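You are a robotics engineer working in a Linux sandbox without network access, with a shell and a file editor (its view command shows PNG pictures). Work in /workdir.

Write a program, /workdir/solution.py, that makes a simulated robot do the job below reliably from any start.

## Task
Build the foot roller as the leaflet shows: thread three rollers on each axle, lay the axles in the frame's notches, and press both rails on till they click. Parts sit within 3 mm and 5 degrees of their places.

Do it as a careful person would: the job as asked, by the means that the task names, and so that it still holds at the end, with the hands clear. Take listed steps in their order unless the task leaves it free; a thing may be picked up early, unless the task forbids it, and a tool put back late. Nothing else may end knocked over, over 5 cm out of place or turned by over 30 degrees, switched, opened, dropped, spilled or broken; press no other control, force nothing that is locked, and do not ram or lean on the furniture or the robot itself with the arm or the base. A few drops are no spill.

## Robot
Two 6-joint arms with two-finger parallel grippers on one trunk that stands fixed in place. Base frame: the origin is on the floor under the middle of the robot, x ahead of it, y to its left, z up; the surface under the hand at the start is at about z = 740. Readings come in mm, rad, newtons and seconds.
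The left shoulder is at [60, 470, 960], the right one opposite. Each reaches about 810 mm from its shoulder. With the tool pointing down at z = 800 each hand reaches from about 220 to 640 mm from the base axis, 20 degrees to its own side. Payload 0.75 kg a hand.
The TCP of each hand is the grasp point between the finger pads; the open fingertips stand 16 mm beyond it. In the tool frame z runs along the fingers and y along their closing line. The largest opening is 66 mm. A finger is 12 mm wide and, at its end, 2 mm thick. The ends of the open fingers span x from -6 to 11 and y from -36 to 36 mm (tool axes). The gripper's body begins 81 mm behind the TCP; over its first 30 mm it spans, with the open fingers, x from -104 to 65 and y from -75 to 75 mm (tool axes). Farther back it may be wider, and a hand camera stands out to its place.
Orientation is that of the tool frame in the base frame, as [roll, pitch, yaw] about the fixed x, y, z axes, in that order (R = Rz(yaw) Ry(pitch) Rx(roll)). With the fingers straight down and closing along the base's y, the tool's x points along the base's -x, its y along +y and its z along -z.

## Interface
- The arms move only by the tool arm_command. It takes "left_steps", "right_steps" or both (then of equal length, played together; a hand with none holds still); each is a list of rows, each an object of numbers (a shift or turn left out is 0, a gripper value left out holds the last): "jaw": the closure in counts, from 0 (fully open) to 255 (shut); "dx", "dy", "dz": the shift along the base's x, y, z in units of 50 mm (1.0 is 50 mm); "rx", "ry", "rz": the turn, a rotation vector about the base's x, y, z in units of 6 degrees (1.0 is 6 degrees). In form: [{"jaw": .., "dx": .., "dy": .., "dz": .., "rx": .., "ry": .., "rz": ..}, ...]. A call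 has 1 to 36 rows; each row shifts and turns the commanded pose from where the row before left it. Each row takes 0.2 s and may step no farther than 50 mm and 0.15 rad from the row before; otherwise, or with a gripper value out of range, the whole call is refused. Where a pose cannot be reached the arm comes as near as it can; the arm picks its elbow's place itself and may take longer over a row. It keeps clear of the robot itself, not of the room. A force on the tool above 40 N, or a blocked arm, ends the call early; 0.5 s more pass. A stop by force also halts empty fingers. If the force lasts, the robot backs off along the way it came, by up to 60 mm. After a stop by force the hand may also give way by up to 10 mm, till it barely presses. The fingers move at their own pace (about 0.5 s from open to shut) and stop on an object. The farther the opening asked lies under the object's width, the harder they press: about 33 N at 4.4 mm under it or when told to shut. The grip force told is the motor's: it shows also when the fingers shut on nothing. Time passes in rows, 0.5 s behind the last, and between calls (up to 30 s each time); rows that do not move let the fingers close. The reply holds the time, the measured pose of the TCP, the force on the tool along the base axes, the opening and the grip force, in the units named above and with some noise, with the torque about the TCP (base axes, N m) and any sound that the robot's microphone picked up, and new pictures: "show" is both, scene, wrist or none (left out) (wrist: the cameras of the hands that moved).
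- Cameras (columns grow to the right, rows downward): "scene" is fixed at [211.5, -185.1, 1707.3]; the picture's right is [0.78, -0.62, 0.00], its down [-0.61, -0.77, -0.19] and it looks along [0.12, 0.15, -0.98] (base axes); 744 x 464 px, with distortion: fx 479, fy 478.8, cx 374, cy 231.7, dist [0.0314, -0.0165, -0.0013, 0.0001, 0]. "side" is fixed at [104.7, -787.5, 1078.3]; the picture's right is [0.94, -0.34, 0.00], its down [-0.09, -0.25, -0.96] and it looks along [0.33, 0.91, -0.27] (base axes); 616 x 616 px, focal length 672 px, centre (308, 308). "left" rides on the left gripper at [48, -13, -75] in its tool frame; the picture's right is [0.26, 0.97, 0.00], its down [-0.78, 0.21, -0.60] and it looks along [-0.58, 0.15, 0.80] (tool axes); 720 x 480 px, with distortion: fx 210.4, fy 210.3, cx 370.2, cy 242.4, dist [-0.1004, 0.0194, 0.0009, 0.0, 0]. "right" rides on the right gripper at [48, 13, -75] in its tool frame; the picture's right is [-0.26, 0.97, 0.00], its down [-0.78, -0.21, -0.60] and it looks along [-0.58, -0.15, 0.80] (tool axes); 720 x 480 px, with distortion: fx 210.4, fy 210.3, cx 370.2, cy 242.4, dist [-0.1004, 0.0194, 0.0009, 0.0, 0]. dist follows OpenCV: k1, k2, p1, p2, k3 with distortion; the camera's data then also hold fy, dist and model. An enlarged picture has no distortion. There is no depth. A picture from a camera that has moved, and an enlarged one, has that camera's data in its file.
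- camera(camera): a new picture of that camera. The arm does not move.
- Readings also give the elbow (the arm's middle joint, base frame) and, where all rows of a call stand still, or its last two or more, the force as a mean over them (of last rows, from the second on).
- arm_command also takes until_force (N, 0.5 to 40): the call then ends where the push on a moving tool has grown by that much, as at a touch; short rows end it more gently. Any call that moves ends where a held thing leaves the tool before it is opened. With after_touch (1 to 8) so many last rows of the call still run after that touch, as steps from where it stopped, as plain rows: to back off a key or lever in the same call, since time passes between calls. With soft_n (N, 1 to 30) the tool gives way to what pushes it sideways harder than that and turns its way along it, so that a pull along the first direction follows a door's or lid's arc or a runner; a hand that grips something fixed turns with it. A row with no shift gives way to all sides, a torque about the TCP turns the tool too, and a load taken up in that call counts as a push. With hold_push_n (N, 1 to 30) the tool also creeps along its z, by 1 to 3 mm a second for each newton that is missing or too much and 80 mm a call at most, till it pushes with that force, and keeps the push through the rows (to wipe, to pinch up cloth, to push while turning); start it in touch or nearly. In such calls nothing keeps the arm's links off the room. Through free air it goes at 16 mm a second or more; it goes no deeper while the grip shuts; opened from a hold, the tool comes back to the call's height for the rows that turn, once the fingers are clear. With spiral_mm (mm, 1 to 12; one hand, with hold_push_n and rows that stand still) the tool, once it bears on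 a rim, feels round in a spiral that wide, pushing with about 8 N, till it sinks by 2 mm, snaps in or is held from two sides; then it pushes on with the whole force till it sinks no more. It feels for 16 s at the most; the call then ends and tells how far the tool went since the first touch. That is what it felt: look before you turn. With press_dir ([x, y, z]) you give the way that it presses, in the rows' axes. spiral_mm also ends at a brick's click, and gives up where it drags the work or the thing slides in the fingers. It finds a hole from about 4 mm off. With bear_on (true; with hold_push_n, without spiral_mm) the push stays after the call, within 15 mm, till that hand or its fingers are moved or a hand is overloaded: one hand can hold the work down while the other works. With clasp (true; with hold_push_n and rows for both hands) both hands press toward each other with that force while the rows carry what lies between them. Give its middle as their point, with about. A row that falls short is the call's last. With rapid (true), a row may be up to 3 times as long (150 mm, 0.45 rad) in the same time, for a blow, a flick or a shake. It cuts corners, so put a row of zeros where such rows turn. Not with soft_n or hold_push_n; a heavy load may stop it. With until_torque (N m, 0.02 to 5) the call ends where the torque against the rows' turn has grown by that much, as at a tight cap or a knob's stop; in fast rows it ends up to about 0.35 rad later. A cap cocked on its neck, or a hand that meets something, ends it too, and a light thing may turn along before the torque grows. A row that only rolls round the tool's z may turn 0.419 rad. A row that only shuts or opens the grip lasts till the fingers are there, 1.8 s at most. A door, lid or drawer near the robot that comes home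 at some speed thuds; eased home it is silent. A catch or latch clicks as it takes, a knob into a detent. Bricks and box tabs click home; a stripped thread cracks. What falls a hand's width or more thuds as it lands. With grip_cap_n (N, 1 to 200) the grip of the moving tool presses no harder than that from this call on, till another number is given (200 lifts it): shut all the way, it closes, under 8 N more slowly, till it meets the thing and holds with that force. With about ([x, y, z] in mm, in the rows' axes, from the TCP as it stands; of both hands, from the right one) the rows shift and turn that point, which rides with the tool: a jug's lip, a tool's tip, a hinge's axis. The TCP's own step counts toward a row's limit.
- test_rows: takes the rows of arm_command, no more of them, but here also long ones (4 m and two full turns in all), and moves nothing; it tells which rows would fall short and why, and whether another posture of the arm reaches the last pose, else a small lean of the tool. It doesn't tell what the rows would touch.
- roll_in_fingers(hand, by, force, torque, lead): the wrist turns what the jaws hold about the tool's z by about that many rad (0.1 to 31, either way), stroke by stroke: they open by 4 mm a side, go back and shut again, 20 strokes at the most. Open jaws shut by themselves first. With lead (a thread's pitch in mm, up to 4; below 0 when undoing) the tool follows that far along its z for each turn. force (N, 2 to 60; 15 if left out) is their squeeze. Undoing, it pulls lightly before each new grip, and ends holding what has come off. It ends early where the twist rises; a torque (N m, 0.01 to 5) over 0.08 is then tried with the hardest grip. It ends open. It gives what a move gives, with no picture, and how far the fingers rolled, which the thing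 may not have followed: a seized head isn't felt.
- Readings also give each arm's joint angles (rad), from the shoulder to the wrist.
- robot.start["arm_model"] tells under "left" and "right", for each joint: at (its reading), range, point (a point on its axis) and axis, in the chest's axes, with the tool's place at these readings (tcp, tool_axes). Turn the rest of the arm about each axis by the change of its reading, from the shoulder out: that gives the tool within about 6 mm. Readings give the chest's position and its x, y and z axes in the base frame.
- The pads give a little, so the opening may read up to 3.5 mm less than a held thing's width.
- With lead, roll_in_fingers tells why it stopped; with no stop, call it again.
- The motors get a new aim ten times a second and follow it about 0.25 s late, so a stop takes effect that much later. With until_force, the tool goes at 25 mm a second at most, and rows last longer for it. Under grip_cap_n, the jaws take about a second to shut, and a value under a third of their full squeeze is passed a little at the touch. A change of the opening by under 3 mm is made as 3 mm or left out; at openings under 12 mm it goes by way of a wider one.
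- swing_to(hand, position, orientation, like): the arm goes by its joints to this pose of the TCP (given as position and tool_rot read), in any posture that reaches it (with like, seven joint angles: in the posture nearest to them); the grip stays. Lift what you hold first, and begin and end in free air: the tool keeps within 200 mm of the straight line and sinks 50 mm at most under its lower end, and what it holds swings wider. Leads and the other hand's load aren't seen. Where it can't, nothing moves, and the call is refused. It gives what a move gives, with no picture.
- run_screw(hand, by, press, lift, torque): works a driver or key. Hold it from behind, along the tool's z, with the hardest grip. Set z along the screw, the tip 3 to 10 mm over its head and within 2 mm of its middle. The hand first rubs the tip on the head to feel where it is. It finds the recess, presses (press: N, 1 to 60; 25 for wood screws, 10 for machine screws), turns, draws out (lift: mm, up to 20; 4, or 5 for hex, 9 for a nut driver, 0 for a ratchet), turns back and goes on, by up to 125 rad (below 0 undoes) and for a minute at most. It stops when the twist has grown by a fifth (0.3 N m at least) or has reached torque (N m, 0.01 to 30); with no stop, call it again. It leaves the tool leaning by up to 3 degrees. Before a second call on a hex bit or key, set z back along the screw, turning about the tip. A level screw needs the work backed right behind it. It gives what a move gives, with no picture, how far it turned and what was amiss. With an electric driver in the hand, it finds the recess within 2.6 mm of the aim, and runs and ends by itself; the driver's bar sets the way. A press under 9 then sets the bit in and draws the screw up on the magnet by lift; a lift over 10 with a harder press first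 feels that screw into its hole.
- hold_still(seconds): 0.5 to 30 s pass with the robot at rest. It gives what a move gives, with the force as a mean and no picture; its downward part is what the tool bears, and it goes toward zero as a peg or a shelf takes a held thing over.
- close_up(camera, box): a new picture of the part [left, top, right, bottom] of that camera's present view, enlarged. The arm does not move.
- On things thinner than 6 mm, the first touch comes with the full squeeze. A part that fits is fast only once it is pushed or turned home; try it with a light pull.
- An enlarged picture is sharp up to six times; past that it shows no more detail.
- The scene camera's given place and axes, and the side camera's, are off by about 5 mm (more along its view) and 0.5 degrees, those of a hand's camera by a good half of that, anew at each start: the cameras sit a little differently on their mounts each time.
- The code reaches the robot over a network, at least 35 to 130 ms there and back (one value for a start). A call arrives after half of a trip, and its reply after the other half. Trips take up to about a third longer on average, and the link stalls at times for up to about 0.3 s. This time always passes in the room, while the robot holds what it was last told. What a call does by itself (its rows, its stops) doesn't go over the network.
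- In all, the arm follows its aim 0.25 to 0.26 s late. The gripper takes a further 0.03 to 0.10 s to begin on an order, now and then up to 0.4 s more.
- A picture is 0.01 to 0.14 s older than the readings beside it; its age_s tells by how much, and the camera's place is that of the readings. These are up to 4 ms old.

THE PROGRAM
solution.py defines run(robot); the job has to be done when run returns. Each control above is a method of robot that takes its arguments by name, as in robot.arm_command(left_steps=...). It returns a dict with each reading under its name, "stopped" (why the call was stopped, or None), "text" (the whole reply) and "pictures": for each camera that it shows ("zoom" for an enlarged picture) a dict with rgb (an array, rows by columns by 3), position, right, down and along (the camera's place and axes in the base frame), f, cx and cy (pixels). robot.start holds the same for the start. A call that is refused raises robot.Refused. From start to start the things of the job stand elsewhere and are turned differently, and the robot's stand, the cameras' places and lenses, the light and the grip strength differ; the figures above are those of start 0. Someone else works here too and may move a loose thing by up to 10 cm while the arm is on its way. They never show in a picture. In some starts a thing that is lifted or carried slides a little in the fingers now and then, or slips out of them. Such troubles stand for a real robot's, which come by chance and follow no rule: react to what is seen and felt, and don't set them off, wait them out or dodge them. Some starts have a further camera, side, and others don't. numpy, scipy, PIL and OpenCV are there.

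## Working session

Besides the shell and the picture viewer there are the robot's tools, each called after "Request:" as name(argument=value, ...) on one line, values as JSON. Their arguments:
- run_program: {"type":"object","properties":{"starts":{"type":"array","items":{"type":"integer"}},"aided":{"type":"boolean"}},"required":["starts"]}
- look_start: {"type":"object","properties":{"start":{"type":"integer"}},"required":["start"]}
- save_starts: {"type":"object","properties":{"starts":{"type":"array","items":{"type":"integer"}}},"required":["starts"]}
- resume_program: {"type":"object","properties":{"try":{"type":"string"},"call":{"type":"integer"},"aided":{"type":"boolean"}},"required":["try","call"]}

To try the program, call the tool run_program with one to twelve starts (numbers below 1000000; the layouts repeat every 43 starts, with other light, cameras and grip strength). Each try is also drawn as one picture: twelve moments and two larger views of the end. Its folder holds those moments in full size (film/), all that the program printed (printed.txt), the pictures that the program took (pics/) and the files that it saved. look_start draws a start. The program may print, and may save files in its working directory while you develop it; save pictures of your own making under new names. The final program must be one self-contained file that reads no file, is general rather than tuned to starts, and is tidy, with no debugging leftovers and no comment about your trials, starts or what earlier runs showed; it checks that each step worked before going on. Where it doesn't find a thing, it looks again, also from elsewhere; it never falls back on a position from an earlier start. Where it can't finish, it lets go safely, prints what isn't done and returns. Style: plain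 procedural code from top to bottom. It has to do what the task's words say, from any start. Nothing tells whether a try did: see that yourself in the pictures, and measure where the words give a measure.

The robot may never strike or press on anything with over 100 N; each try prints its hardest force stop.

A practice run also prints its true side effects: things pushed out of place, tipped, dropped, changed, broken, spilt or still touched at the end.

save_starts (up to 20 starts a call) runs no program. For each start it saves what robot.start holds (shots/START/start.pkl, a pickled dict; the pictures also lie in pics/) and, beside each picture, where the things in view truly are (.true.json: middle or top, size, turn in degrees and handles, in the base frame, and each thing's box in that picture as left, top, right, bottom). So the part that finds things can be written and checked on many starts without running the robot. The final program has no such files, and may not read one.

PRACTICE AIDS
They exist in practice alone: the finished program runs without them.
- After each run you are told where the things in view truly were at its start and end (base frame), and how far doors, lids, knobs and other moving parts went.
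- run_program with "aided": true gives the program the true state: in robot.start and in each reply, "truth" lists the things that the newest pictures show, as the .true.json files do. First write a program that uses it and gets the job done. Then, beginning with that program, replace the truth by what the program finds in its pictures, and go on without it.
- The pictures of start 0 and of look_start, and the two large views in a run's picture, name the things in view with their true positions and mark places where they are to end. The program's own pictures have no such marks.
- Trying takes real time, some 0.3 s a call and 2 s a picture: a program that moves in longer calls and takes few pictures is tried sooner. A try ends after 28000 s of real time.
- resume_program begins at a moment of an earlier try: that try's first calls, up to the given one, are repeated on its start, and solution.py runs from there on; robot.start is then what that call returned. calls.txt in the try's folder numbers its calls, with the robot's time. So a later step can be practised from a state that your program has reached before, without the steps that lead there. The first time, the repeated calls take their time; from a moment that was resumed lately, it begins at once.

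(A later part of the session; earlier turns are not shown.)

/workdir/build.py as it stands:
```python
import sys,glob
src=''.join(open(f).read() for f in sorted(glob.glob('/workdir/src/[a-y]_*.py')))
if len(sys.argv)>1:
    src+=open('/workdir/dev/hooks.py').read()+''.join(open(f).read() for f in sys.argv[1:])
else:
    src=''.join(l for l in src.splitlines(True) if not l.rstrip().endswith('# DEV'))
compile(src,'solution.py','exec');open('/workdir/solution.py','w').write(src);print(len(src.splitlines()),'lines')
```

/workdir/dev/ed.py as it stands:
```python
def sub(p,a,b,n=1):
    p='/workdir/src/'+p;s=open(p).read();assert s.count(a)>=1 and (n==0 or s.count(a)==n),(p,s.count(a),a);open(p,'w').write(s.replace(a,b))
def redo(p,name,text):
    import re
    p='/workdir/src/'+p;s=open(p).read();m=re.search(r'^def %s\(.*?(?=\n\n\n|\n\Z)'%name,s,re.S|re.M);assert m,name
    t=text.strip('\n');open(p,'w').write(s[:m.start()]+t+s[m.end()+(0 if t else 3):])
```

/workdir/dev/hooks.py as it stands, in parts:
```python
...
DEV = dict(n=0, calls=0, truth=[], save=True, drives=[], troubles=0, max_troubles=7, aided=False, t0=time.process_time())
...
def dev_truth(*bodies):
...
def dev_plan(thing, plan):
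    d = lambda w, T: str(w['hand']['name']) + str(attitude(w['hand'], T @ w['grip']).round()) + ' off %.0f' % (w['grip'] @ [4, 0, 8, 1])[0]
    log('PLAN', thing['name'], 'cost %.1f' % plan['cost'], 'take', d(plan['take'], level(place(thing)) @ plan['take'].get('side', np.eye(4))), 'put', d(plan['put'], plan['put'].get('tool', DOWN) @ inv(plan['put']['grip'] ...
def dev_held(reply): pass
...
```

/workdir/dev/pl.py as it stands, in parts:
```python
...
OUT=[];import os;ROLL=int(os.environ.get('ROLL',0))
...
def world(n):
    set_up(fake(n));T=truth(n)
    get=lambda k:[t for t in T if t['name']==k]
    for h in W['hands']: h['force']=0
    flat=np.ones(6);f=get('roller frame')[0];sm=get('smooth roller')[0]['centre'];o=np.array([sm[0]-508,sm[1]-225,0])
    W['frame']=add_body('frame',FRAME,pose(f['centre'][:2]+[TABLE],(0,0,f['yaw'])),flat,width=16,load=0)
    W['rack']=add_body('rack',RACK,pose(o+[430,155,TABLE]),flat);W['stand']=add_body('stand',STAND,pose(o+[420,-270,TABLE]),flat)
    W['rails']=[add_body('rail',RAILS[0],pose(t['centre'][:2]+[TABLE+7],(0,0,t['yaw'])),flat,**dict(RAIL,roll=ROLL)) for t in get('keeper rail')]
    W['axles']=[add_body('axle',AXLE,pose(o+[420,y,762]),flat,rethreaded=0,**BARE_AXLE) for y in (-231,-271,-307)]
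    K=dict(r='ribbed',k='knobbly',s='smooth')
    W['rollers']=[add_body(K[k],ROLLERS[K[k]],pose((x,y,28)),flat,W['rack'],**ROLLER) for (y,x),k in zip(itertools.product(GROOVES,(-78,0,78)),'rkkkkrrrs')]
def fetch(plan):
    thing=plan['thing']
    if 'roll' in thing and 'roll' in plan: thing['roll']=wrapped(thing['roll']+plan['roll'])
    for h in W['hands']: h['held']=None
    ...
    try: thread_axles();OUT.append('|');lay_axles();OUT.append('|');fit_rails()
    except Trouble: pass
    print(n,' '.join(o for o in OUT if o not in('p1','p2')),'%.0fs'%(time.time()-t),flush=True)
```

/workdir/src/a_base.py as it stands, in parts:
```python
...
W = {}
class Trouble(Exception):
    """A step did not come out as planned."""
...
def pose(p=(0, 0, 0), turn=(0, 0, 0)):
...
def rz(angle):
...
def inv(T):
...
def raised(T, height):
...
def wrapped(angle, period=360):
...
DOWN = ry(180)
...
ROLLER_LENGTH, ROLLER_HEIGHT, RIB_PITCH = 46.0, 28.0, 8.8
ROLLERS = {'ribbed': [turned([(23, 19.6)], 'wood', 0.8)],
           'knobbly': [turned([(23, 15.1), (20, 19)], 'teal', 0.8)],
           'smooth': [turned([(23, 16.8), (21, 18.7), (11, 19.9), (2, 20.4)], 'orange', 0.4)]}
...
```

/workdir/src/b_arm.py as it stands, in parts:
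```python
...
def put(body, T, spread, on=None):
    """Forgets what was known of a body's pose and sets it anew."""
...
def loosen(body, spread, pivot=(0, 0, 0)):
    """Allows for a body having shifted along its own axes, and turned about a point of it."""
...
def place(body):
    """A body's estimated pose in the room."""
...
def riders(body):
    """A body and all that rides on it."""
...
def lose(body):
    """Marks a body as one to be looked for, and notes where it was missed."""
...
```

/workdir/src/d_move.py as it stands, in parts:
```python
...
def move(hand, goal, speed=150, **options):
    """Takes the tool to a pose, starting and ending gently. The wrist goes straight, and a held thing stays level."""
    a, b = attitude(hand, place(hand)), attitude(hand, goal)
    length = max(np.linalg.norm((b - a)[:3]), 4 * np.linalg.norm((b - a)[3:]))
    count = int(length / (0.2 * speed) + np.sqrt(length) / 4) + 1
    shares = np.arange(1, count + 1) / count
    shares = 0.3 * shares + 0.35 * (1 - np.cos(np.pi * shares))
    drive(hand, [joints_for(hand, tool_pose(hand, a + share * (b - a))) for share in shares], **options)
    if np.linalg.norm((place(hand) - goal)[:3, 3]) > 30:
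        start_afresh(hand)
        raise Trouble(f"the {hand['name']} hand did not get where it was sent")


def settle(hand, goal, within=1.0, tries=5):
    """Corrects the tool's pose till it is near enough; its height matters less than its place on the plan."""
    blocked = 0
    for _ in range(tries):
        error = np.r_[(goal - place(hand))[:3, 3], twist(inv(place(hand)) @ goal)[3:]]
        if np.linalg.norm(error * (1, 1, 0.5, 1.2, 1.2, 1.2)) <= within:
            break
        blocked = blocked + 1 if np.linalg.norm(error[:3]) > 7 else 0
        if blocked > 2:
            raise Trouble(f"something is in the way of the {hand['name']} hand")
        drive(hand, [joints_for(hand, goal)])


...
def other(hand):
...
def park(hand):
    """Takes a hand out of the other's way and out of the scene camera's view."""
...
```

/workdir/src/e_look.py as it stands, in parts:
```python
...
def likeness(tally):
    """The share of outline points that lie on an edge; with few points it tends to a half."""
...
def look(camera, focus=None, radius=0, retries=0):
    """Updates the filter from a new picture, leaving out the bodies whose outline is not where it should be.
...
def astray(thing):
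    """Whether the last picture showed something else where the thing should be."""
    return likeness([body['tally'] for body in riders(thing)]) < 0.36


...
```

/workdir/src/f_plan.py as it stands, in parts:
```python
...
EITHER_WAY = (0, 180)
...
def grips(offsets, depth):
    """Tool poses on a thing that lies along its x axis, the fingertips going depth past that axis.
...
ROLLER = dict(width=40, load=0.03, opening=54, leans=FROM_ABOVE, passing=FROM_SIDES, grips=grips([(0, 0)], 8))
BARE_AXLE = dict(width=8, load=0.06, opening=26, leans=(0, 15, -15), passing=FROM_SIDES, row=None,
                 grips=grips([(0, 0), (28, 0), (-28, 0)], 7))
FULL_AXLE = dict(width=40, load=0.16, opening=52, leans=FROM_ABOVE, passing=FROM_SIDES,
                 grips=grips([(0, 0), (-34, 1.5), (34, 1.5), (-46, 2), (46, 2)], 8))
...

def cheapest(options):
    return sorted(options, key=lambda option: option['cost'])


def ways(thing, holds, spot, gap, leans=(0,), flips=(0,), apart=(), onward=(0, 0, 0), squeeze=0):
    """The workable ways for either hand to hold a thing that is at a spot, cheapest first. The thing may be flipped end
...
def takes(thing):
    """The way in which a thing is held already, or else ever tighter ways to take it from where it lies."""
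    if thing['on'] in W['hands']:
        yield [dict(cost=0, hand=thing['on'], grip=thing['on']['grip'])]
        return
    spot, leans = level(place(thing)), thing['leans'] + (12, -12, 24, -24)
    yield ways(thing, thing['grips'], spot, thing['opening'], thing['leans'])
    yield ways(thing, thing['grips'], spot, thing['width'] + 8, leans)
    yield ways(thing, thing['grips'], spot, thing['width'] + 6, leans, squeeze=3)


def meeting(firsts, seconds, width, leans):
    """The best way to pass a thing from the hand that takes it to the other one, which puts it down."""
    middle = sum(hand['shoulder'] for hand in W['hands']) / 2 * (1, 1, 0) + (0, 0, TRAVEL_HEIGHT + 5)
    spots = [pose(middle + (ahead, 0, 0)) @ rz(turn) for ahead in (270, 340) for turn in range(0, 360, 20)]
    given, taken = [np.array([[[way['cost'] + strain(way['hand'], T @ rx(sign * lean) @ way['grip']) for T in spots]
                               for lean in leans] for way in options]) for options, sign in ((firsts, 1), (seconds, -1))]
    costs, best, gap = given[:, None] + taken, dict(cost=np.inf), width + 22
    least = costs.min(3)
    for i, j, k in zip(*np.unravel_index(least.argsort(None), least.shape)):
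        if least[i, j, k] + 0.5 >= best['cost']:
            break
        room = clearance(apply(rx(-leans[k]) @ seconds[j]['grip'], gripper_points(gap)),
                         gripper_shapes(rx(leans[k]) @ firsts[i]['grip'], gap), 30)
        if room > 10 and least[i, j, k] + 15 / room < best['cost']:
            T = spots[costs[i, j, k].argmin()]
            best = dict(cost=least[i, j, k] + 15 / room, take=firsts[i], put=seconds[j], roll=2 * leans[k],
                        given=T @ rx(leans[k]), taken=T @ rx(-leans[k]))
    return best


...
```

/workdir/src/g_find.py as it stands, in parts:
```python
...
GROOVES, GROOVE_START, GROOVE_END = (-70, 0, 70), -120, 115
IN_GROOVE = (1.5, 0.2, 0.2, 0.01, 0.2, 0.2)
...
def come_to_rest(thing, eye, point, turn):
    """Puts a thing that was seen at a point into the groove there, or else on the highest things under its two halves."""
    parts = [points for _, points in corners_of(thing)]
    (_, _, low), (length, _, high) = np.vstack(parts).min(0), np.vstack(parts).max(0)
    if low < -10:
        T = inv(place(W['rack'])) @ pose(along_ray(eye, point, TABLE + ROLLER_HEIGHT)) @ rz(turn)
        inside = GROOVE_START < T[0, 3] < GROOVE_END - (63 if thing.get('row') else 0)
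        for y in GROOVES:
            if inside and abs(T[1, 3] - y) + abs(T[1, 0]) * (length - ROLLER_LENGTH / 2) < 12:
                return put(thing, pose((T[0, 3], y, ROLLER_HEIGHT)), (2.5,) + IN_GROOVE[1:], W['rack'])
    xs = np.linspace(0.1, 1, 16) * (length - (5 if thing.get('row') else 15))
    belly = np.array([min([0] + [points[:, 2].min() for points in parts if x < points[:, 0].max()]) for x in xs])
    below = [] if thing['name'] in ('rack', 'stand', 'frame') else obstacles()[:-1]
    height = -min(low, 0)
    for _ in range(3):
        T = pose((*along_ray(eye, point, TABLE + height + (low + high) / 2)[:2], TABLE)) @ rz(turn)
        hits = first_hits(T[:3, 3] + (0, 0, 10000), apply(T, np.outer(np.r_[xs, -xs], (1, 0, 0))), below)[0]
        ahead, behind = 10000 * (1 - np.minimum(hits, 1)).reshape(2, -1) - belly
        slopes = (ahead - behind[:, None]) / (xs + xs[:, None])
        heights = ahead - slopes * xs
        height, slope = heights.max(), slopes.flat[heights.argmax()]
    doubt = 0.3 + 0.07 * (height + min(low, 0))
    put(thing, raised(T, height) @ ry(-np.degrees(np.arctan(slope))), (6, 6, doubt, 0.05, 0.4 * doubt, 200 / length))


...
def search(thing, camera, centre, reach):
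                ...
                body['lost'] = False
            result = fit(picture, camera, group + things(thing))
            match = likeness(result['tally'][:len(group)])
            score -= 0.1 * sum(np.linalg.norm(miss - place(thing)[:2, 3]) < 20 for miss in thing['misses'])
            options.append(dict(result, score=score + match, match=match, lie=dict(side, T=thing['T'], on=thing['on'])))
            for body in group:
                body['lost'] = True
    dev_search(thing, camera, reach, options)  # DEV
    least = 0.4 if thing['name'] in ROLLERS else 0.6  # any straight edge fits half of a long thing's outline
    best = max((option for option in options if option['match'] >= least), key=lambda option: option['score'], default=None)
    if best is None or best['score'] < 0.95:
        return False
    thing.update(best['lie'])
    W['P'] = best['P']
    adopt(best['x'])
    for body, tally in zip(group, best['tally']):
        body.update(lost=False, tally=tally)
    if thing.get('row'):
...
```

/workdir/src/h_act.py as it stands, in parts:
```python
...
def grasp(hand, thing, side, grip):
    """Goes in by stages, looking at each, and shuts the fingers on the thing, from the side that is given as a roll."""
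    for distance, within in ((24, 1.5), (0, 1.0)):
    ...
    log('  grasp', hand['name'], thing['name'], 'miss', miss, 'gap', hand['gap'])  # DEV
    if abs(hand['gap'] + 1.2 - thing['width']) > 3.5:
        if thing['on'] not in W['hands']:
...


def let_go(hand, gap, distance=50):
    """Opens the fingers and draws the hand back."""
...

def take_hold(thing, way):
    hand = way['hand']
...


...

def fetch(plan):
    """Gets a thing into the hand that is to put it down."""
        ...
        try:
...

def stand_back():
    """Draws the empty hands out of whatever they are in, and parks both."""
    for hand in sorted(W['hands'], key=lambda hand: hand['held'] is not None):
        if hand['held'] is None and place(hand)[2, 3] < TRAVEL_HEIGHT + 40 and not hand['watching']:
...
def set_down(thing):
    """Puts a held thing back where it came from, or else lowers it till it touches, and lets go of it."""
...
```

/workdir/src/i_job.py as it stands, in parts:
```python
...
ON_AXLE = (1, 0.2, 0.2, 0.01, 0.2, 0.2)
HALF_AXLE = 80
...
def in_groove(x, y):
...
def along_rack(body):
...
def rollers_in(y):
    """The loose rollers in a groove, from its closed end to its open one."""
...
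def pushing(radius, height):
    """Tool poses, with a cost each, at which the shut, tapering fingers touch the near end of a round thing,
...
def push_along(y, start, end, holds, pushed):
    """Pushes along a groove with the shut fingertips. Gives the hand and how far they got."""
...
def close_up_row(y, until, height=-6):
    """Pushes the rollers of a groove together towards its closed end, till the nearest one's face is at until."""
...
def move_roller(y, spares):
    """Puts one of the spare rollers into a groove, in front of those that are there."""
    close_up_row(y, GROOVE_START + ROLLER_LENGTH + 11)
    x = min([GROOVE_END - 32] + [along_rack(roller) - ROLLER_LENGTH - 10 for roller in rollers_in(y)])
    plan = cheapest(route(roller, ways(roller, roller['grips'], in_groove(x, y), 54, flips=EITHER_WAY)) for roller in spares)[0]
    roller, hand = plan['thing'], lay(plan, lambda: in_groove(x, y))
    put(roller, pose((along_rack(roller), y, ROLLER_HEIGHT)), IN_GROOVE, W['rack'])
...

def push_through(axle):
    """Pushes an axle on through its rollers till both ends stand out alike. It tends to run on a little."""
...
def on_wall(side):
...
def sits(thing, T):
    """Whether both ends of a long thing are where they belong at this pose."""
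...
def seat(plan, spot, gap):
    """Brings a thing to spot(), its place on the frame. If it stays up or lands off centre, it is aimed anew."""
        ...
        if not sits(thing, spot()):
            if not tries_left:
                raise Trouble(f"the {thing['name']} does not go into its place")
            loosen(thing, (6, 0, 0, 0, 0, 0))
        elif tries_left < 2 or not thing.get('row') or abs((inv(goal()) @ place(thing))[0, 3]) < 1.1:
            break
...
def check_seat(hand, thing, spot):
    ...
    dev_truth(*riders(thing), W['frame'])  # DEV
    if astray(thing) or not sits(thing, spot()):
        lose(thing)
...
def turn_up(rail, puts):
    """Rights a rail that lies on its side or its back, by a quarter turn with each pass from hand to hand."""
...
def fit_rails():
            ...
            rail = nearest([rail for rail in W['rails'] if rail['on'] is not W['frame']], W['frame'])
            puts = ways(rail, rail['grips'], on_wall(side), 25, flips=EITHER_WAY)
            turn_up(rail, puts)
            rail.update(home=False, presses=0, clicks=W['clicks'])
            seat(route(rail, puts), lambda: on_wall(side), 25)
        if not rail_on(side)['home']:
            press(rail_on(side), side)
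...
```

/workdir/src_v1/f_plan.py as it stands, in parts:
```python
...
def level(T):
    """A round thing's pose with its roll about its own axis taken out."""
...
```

View /tmp/m.png

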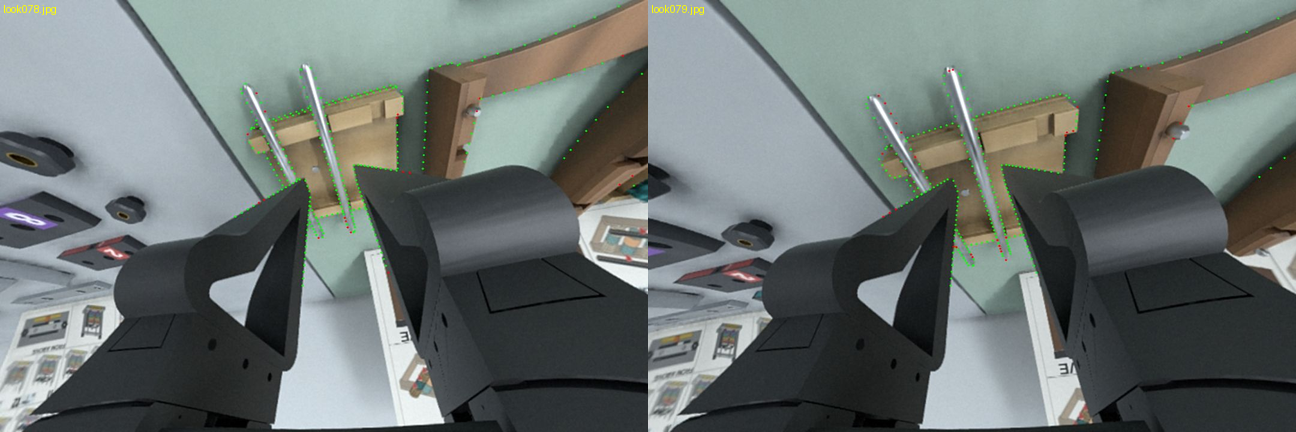

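```bash
cd /workdir && cat > /tmp/e4.py <<'EOF'
exec(open('/workdir/dev/ed.py').read())
F,H,J,G='f_plan.py','h_act.py','i_job.py','g_find.py'
sub(F,"grips([(0, 0), (28, 0), (-28, 0)], 7)","grips([(0, 0), (24, 0), (-24, 0)], 7)")
sub(F,"""

def cheapest(""","""BY_THE_ENDS = [(1, rz(90) @ grip) for _, grip in grips([(0, 0)], 6)]


def cheapest(""")
sub(F,"""    yield ways(thing, thing['grips'], spot, thing['width'] + 6, leans, squeeze=3)
""","""    if thing['name'] in ROLLERS:
        yield ways(thing, BY_THE_ENDS, spot, ROLLER_LENGTH + 16)
    yield ways(thing, thing['grips'], spot, thing['width'] + 6, leans, squeeze=3)
""")
redo(F,'route','''
def passes(thing, firsts, seconds, bound):
    """The best route by way of both hands, unless it cannot be cheaper than the bound. A rail that lies on its side
    or back is given a quarter turn as it is passed on."""
    best, roll = dict(cost=np.inf), thing.get('roll')
    leans = (-45 if roll > 0 else 45,) if roll else thing['passing']
    for giver in W['hands']:
        own = [way for way in firsts if way['hand'] is giver][:180 // len(leans)]
        others = [way for way in seconds if way['hand'] is not giver][:180 // len(leans)]
        if own and others and min(best['cost'], bound) > own[0]['cost'] + others[0]['cost'] + 4:
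            best = cheapest([best, meeting(own, others, thing['width'], leans)])[0]
    return best


def route(thing, puts):
    """The cheapest route for a thing to one of the puts, by one hand or from hand to hand.
    Where there is none, the first leg of one: to any hold in the other hand."""
    routes = [dict(cost=np.inf)]
    holds = cheapest(dict(cost=cost + 4, hand=hand, grip=grip, interim=True)
                     for hand in W['hands'] for cost, grip in thing['grips'] if puts and hand['held'] in (None, thing))
    for firsts in takes(thing):
        found = [dict(cost=take['cost'] + put['cost'], take=take, put=put) for take in firsts for put in puts
                 if take['hand'] is put['hand'] and np.array_equal(take['grip'], put['grip']) and not thing.get('roll')]
        found.append(passes(thing, firsts, puts, cheapest(routes + found)[0]['cost']))
        if cheapest(found)[0]['cost'] == np.inf:
            found.append(passes(thing, firsts, holds, cheapest(routes)[0]['cost']))
        routes = cheapest(routes + found)
        if routes[0]['cost'] < 16:
            break
    return dict(routes[0], thing=thing, puts=puts)
''')
sub(F,"""        if room > 10 and least[i, j, k] + 15 / room < best['cost']:
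            T = spots[costs[i, j, k].argmin()]
            best = dict(cost=least[i, j, k] + 15 / room,""","""        if room > 10 and least[i, j, k] + 1 + 15 / room < best['cost']:
            T = spots[costs[i, j, k].argmin()]
            best = dict(cost=least[i, j, k] + 1 + 15 / room,""")
sub(F,"least[i, j, k] + 0.5 >= best['cost']","least[i, j, k] + 1.5 >= best['cost']")
redo(H,'fetch','''
def pick_up(thing, way):
    hand = way['hand']
    take_hold(thing, way)
    if not thing['strayed'] or 'origin' not in thing:
        thing['origin'] = level(place(thing))
    try:
        move(hand, raised(place(hand), 55), 80)
    except Trouble:
        if hand['held']:  # the thing is stuck
            lose(thing)
            let_go(hand, way['gap'])
        raise


def fetch(plan):
    """Gets a thing into the hand that is to put it down, planning on after each leg that does not get it there."""
    thing = plan['thing']
    for _ in range(4):
        if plan['cost'] == np.inf:
            break
        dev_plan(thing, plan)  # DEV
        if thing['on'] not in W['hands']:
            pick_up(thing, plan['take'])
        if plan['take']['hand'] is not plan['put']['hand']:
            hand_over(thing, plan)
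        if 'interim' not in plan['put'] and not thing.get('roll'):
            park(other(thing['on']))
            return thing['on']
        plan.update(route(thing, plan['puts']))
    if thing['on'] not in W['hands']:
        lose(thing)
    raise Trouble(f"the {thing['name']} cannot be brought to its place")
''')
sub(H,"""    if abs(hand['gap'] + 1.2 - thing['width']) > 3.5:""","""    if abs(hand['gap'] + 1.2 - (thing['width'] if abs(grip[0, 1]) < 0.5 else ROLLER_LENGTH)) > 3.5:""")
redo(J,'turn_up','')
sub(J,"""            puts = ways(rail, rail['grips'], on_wall(side), 25, flips=EITHER_WAY)
            turn_up(rail, puts)
            rail.update(home=False, presses=0, clicks=W['clicks'])
            seat(route(rail, puts), lambda: on_wall(side), 25)
""","""            rail.update(home=False, presses=0, clicks=W['clicks'])
            seat(route(rail, ways(rail, rail['grips'], on_wall(side), 25, flips=EITHER_WAY)), lambda: on_wall(side), 25)
""")
# rethreading
sub(J,"""    stand_back()
    loosen(axle, (6, 0, 0, 0, 0, 0))
""","""    put(axle, pose((row_middle(y) - abs(offsets.mean()), y, ROLLER_HEIGHT)), (5,) + IN_GROOVE[1:], W['rack'])
    stand_back()
""")
redo(J,'push_through','''
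def row_middle(y):
    """Where the middle of a closed-up row of three rollers is."""
    return np.median([along_rack(roller) + (number - 1) * ROLLER_LENGTH for number, roller in enumerate(rollers_in(y))])


def push_through(axle):
    """Pushes an axle on through its rollers till both ends stand out alike. It tends to run on a little."""
    y = axle['T'][1, 3]
    row = rollers_in(y)
    for short in (1.2, 0.8, 0):
        hand, tail = push_along(y, along_rack(axle) - HALF_AXLE, row_middle(y) - HALF_AXLE - short, pushing(2, -6), row + [axle])
        put(axle, pose((tail + HALF_AXLE + 0.7, y, ROLLER_HEIGHT)), IN_GROOVE, W['rack'])
        look(hand['camera'])
        park(hand)
        look(W['scene'], place(axle)[:3, 3], 100)
        dev_truth(axle, *row)  # DEV
        lag = row_middle(y) - along_rack(axle)
        if lag < 1.5:
            break
    if lag > 3.5:
        raise Trouble('the axle did not go right through')
    for number, roller in enumerate(row):
        put(roller, pose((lag + (1 - number) * ROLLER_LENGTH, 0, 0)), ON_AXLE, axle)
    axle.update(FULL_AXLE, row=tuple(roller['name'] for roller in row), strayed=False)
''')
sub(J,"""            if not tries_left:
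                raise Trouble(""","""            if not tries_left:
                move(hand, raised(place(hand), 55), 80)
                set_down(thing)
                raise Trouble(""")
sub(J,"    if astray(thing) or not sits(thing, spot()):","    if astray(thing) or any(astray(roller) for roller in W['rollers'] if roller['on'] is thing) or not sits(thing, spot()):")
sub('e_look.py',"""    return likeness([body['tally'] for body in riders(thing)]) < 0.36""","""    return likeness([body['tally'] for body in riders(thing)] + [(10, 5)]) < 0.36""")
sub('e_look.py','''"""Whether the last picture showed something else where the thing should be."""''','''"""Whether the last picture showed something else where the thing should be; a few points are not enough to tell."""''')
sub(G,"    least = 0.4 if thing['name'] in ROLLERS else 0.6  # any straight edge fits half of a long thing's outline",
      "    thin = thing['name'] in ('rail', 'axle') and len(group) == 1  # any straight edge fits half of its outline")
sub(G,"option['match'] >= least)","option['match'] >= (0.6 if thin else 0.4))")
sub(G,"""                return put(thing, pose((T[0, 3], y, ROLLER_HEIGHT)),""","""                x = min(T[0, 3], GROOVE_END - ROLLER_LENGTH / 2)
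                return put(thing, pose((x, y, ROLLER_HEIGHT)),""")
D='d_move.py'
sub(D,"[:3, 3]) > 30:\n        start_afresh","[:3, 3]) > 45:\n        start_afresh")
sub(D,"    blocked = 0\n","    blocked, lead = 0, hand['lead']\n")
sub(D,"        if blocked > 2:\n","        if blocked > 2:\n            hand['lead'] = lead\n")
EOF
python3 /tmp/e4.py && python3 - <<'EOF'
def rep(p,a,b):
    s=open(p).read();assert a in s,(p,a);open(p,'w').write(s.replace(a,b))
import re
p='/workdir/dev/pl.py';s=open(p).read()
a=s.index('def fetch(plan)');b=s.index('def take_hold')
s=s[:a]+'''def dev_plan(thing,plan):
    OUT.append('%s:%s%.0f'%(thing['name'][:2],plan['take']['hand']['name'][0]+(plan['put']['hand']['name'][0] if plan['take']['hand'] is not plan['put']['hand'] else ''),plan['cost'])+'E'*bool(abs(plan['take']['grip'][0,1])>.5))
    PL[0]=plan
PL=[0]
def grab(thing,w):
    for h in W['hands']: h['held']=None
    h=w['hand'];put(thing,inv(w['grip']),np.ones(6),h);h['T']=PL[0]['put'].get('tool',DOWN);h['held']=thing;h['grip']=w['grip']
pick_up=grab
def hand_over(thing,plan):
    if 'roll' in thing: thing['roll']=wrapped(thing['roll']+plan['roll'])
    grab(thing,plan['put'])
'''+s[b:]
s=s.replace("    except Trouble: pass","    except Trouble as e: OUT.append(str(e))")
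s=s.replace("**ROLLER) for (y,x),k in zip(itertools.product(GROOVES,(-78,0,78)),'rkkkkrrrs')]\n","""**ROLLER) for (y,x),k in zip(itertools.product(GROOVES,(-78,0,78)),'rkkkkrrrs')]
    if os.environ.get('STRAY'):
        r=W['rollers'][8];put(r,place(W['rack'])@pose((30,35,30),(0,0,10)),flat);r['strayed']=True
""")
open(p,'w').write(s)
rep('/workdir/dev/hooks.py',"if 'given' in plan else ()","if plan['take']['hand'] is not plan['put']['hand'] else ()")
EOF
(STRAY=1 python3 dev/pl.py 0 3 4 23 & ROLL=90 python3 dev/pl.py 7 9 ; ROLL=-180 python3 dev/pl.py 19 22; wait) 2>&1 | tail -20
```

```text
0 sm:lr13E kn:l2 ri:l1 ri:l2 kn:l2 ax:rl7 ax:rl7 ax:rl7 | ax:l5 ax:l3 ax:l3 | ra:r2 P1/0 ra:r4 P2/12 20s
7 ri:l1 kn:l1 sm:l1 ri:l1 kn:l2 ax:rl7 ax:rl7 ax:rl7 | DRAG[-7 13](635,0.9) ax:l4 ax:l3 ax:l2 | ra:rl7 P1/0 DRAG[-92 -25](675,1.0) ra:lr7 P2/12 21s
9 ri:l1 kn:l1 sm:l2 ri:l1 kn:l1 ax:rl7 ax:rl7 ax:rl7 | DRAG[-28  28](684,1.1) ax:l3 ax:l2 ax:l2 | ra:rl7 P1/0 DRAG[-35   0](669,1.0) ra:rl9 P3/24 18s
3 sm:lr9E kn:l2 ri:l2 ri:l2 kn:l2 ax:r2 ax:rl7 ax:rl7 | ax:lr8 ax:r3 ax:l3 | ra:r5 P1/0 ra:r2 P1/0 21s
4 sm:lr12E the smooth cannot be brought to its place 4s
19 ri:l2 kn:l2 sm:l2 ri:l2 kn:l2 ax:r2 ax:rl7 ax:rl7 | ax:lr8 ax:r3 ax:l3 | ra:lr7 ra:rl6 P1/0 ra:lr9 ra:rl9 P1/0 23s
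23 sm:lr13E kn:l2 ri:l1 ri:l2 kn:l2 ax:rl7 ax:rl7 ax:rl7 | ax:l7 ax:l5 ax:l4 | ra:r2 P2/12 ra:r2 P1/0 23s
22 ri:l1 kn:l1 sm:l1 ri:l1 kn:l1 ax:rl7 ax:rl7 ax:rl7 | ax:l4 ax:l3 ax:l2 | ra:rl7 ra:lr6 P2/12 DRAG[-56  32](707,1.1) ra:lr10 ra:rl13 P3/24 19s
```

```bash
cd /workdir && python3 - <<'EOF'
exec(open('/workdir/dev/ed.py').read())
J='i_job.py'
sub(J,"""    close_up_row(y, GROOVE_START + ROLLER_LENGTH + 11)
    x = min([GROOVE_END - 32] + [along_rack(roller) - ROLLER_LENGTH - 10 for roller in rollers_in(y)])
    plan = cheapest(route(roller, ways(roller, roller['grips'], in_groove(x, y), 54, flips=EITHER_WAY)) for roller in spares)[0]
""","""    close_up_row(y, GROOVE_START + ROLLER_LENGTH + 22)
    x = min([GROOVE_END - 43] + [along_rack(roller) - ROLLER_LENGTH - 20 for roller in rollers_in(y)])
    plan = cheapest(route(roller, ways(roller, roller['grips'] + BY_THE_ENDS, in_groove(x, y), 54, flips=EITHER_WAY))
                    for roller in spares)[0]
""")
EOF
(STRAY=1 python3 dev/pl.py 0 3 4 9 & python3 dev/pl.py 0 19 22; wait) 2>&1 | cut -c1-100 | tail -20; python3 build.py dev/drop.py
```

```text
0 ri:l2 kn:l1 sm:l2 ri:l2 kn:l2 ax:rl7 ax:rl7 ax:rl7 | ax:l5 ax:l3 ax:l3 | ra:r2 P1/0 ra:r4 P2/12 20
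0 sm:l5E kn:l2 ri:l1 ri:l2 kn:l2 ax:rl7 ax:rl7 ax:rl7 | ax:l5 ax:l3 ax:l3 | ra:r2 P1/0 ra:r4 P2/12 2
3 sm:l5E kn:l2 ri:l2 ri:l2 kn:l2 ax:r2 ax:rl7 ax:rl7 | ax:lr8 ax:r3 ax:l3 | ra:r5 P1/0 ra:r2 P1/0 22
19 ri:l2 kn:l2 sm:l2 ri:l2 kn:l2 ax:r2 ax:rl7 ax:rl7 | ax:lr8 ax:r3 ax:l3 | ra:r2 P1/0 ra:r3 P1/0 22
22 ri:l1 kn:l1 sm:l1 ri:l1 kn:l1 ax:rl7 ax:rl7 ax:rl7 | ax:l4 ax:l3 ax:l2 | ra:l2 P2/12 DRAG[-56  32
4 sm:l5E kn:l1 ri:l1 ri:l1 kn:l1 ax:rl7 ax:rl7 ax:rl7 | ax:l3 ax:l3 ax:l2 | ra:l2 P1/12 DRAG[-68  18
9 sm:l5E kn:l1 ri:l1 ri:l1 kn:l1 ax:rl7 ax:rl7 ax:rl7 | DRAG[-28  28](684,1.1) ax:l3 ax:l2 ax:l2 | r
1918 lines
```

```bash
cd /workdir && ls && wc -l src/* && cat build.py && cat dev/drop.py && cat st.sh
```

```text
build.py
dev
mont.py
pics
runs
shots
solution.py
src
src_v1
src_v2
st.sh
start0
tab.py
  148 src/a_base.py
  197 src/b_arm.py
  157 src/c_see.py
  160 src/d_move.py
   55 src/e_look.py
  179 src/f_plan.py
  273 src/g_find.py
  203 src/h_act.py
  450 src/i_job.py
 1822 total
import sys,glob
src=''.join(open(f).read() for f in sorted(glob.glob('/workdir/src/[a-y]_*.py')))
if len(sys.argv)>1:
    src+=open('/workdir/dev/hooks.py').read()+''.join(open(f).read() for f in sys.argv[1:])
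else:
    src=''.join(l for l in src.splitlines(True) if not l.rstrip().endswith('# DEV'))
compile(src,'solution.py','exec');open('/workdir/solution.py','w').write(src);print(len(src.splitlines()),'lines')


# ---- fault injection: lets go of the held thing on the way
_fetch, _command = fetch, command
INJ = dict(rng=None, wait=None, p=0.3, left=5)
def fetch(plan):
    thing = plan['thing']
    if INJ['rng'] is None: INJ['rng'] = np.random.default_rng(int(abs(W['scene']['T'][0, 3]) * 1000))
    r = INJ['rng']; INJ['wait'] = None
    if r.random() < (0.35 if thing.get('row') else 0.7 if thing['name'] == 'rail' else 0.2) and INJ['left'] and not thing.get('dropped'):
        INJ['wait'] = int(r.integers(4, 8)) if r.random() < 0.45 else int(r.integers(8, 30))
    return _fetch(plan)
def command(hand, rows, **options):
    if hand['held'] and INJ['wait'] is not None and not other(hand)['held']:
        if INJ['wait'] < len(rows):
            k = INJ['wait']; INJ['wait'] = None; INJ['left'] -= 1; hand['held']['dropped'] = True
            log('INJECT', hand['held']['name'], hand['held'].get('row'))
            W['robot'].arm_command(**{hand['name'] + '_steps': rows[:k] + [dict(rows[k], **jaw(hand['held']['width'] + 8)), {}]})
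            try: _command(hand, [jaw(0), {}, {}])
            finally: start_afresh(hand); log('   at', place(hand)[:3, 3])
            raise Trouble('still held')
        INJ['wait'] -= len(rows)
    return _command(hand, rows, **options)
DEV['max_troubles'] = 14
#!/bin/bash
# summary of the runs with this number
for d in /workdir/runs/$1_start*; do echo "== $(basename $d): $(tail -1 $d/out.txt)"; grep -E "${2:-TROUBLE|STOP|HEARD|DRAG|Traceback}" $d/out.txt | cut -c1-${3:-170} | head -${4:-14}; done
```

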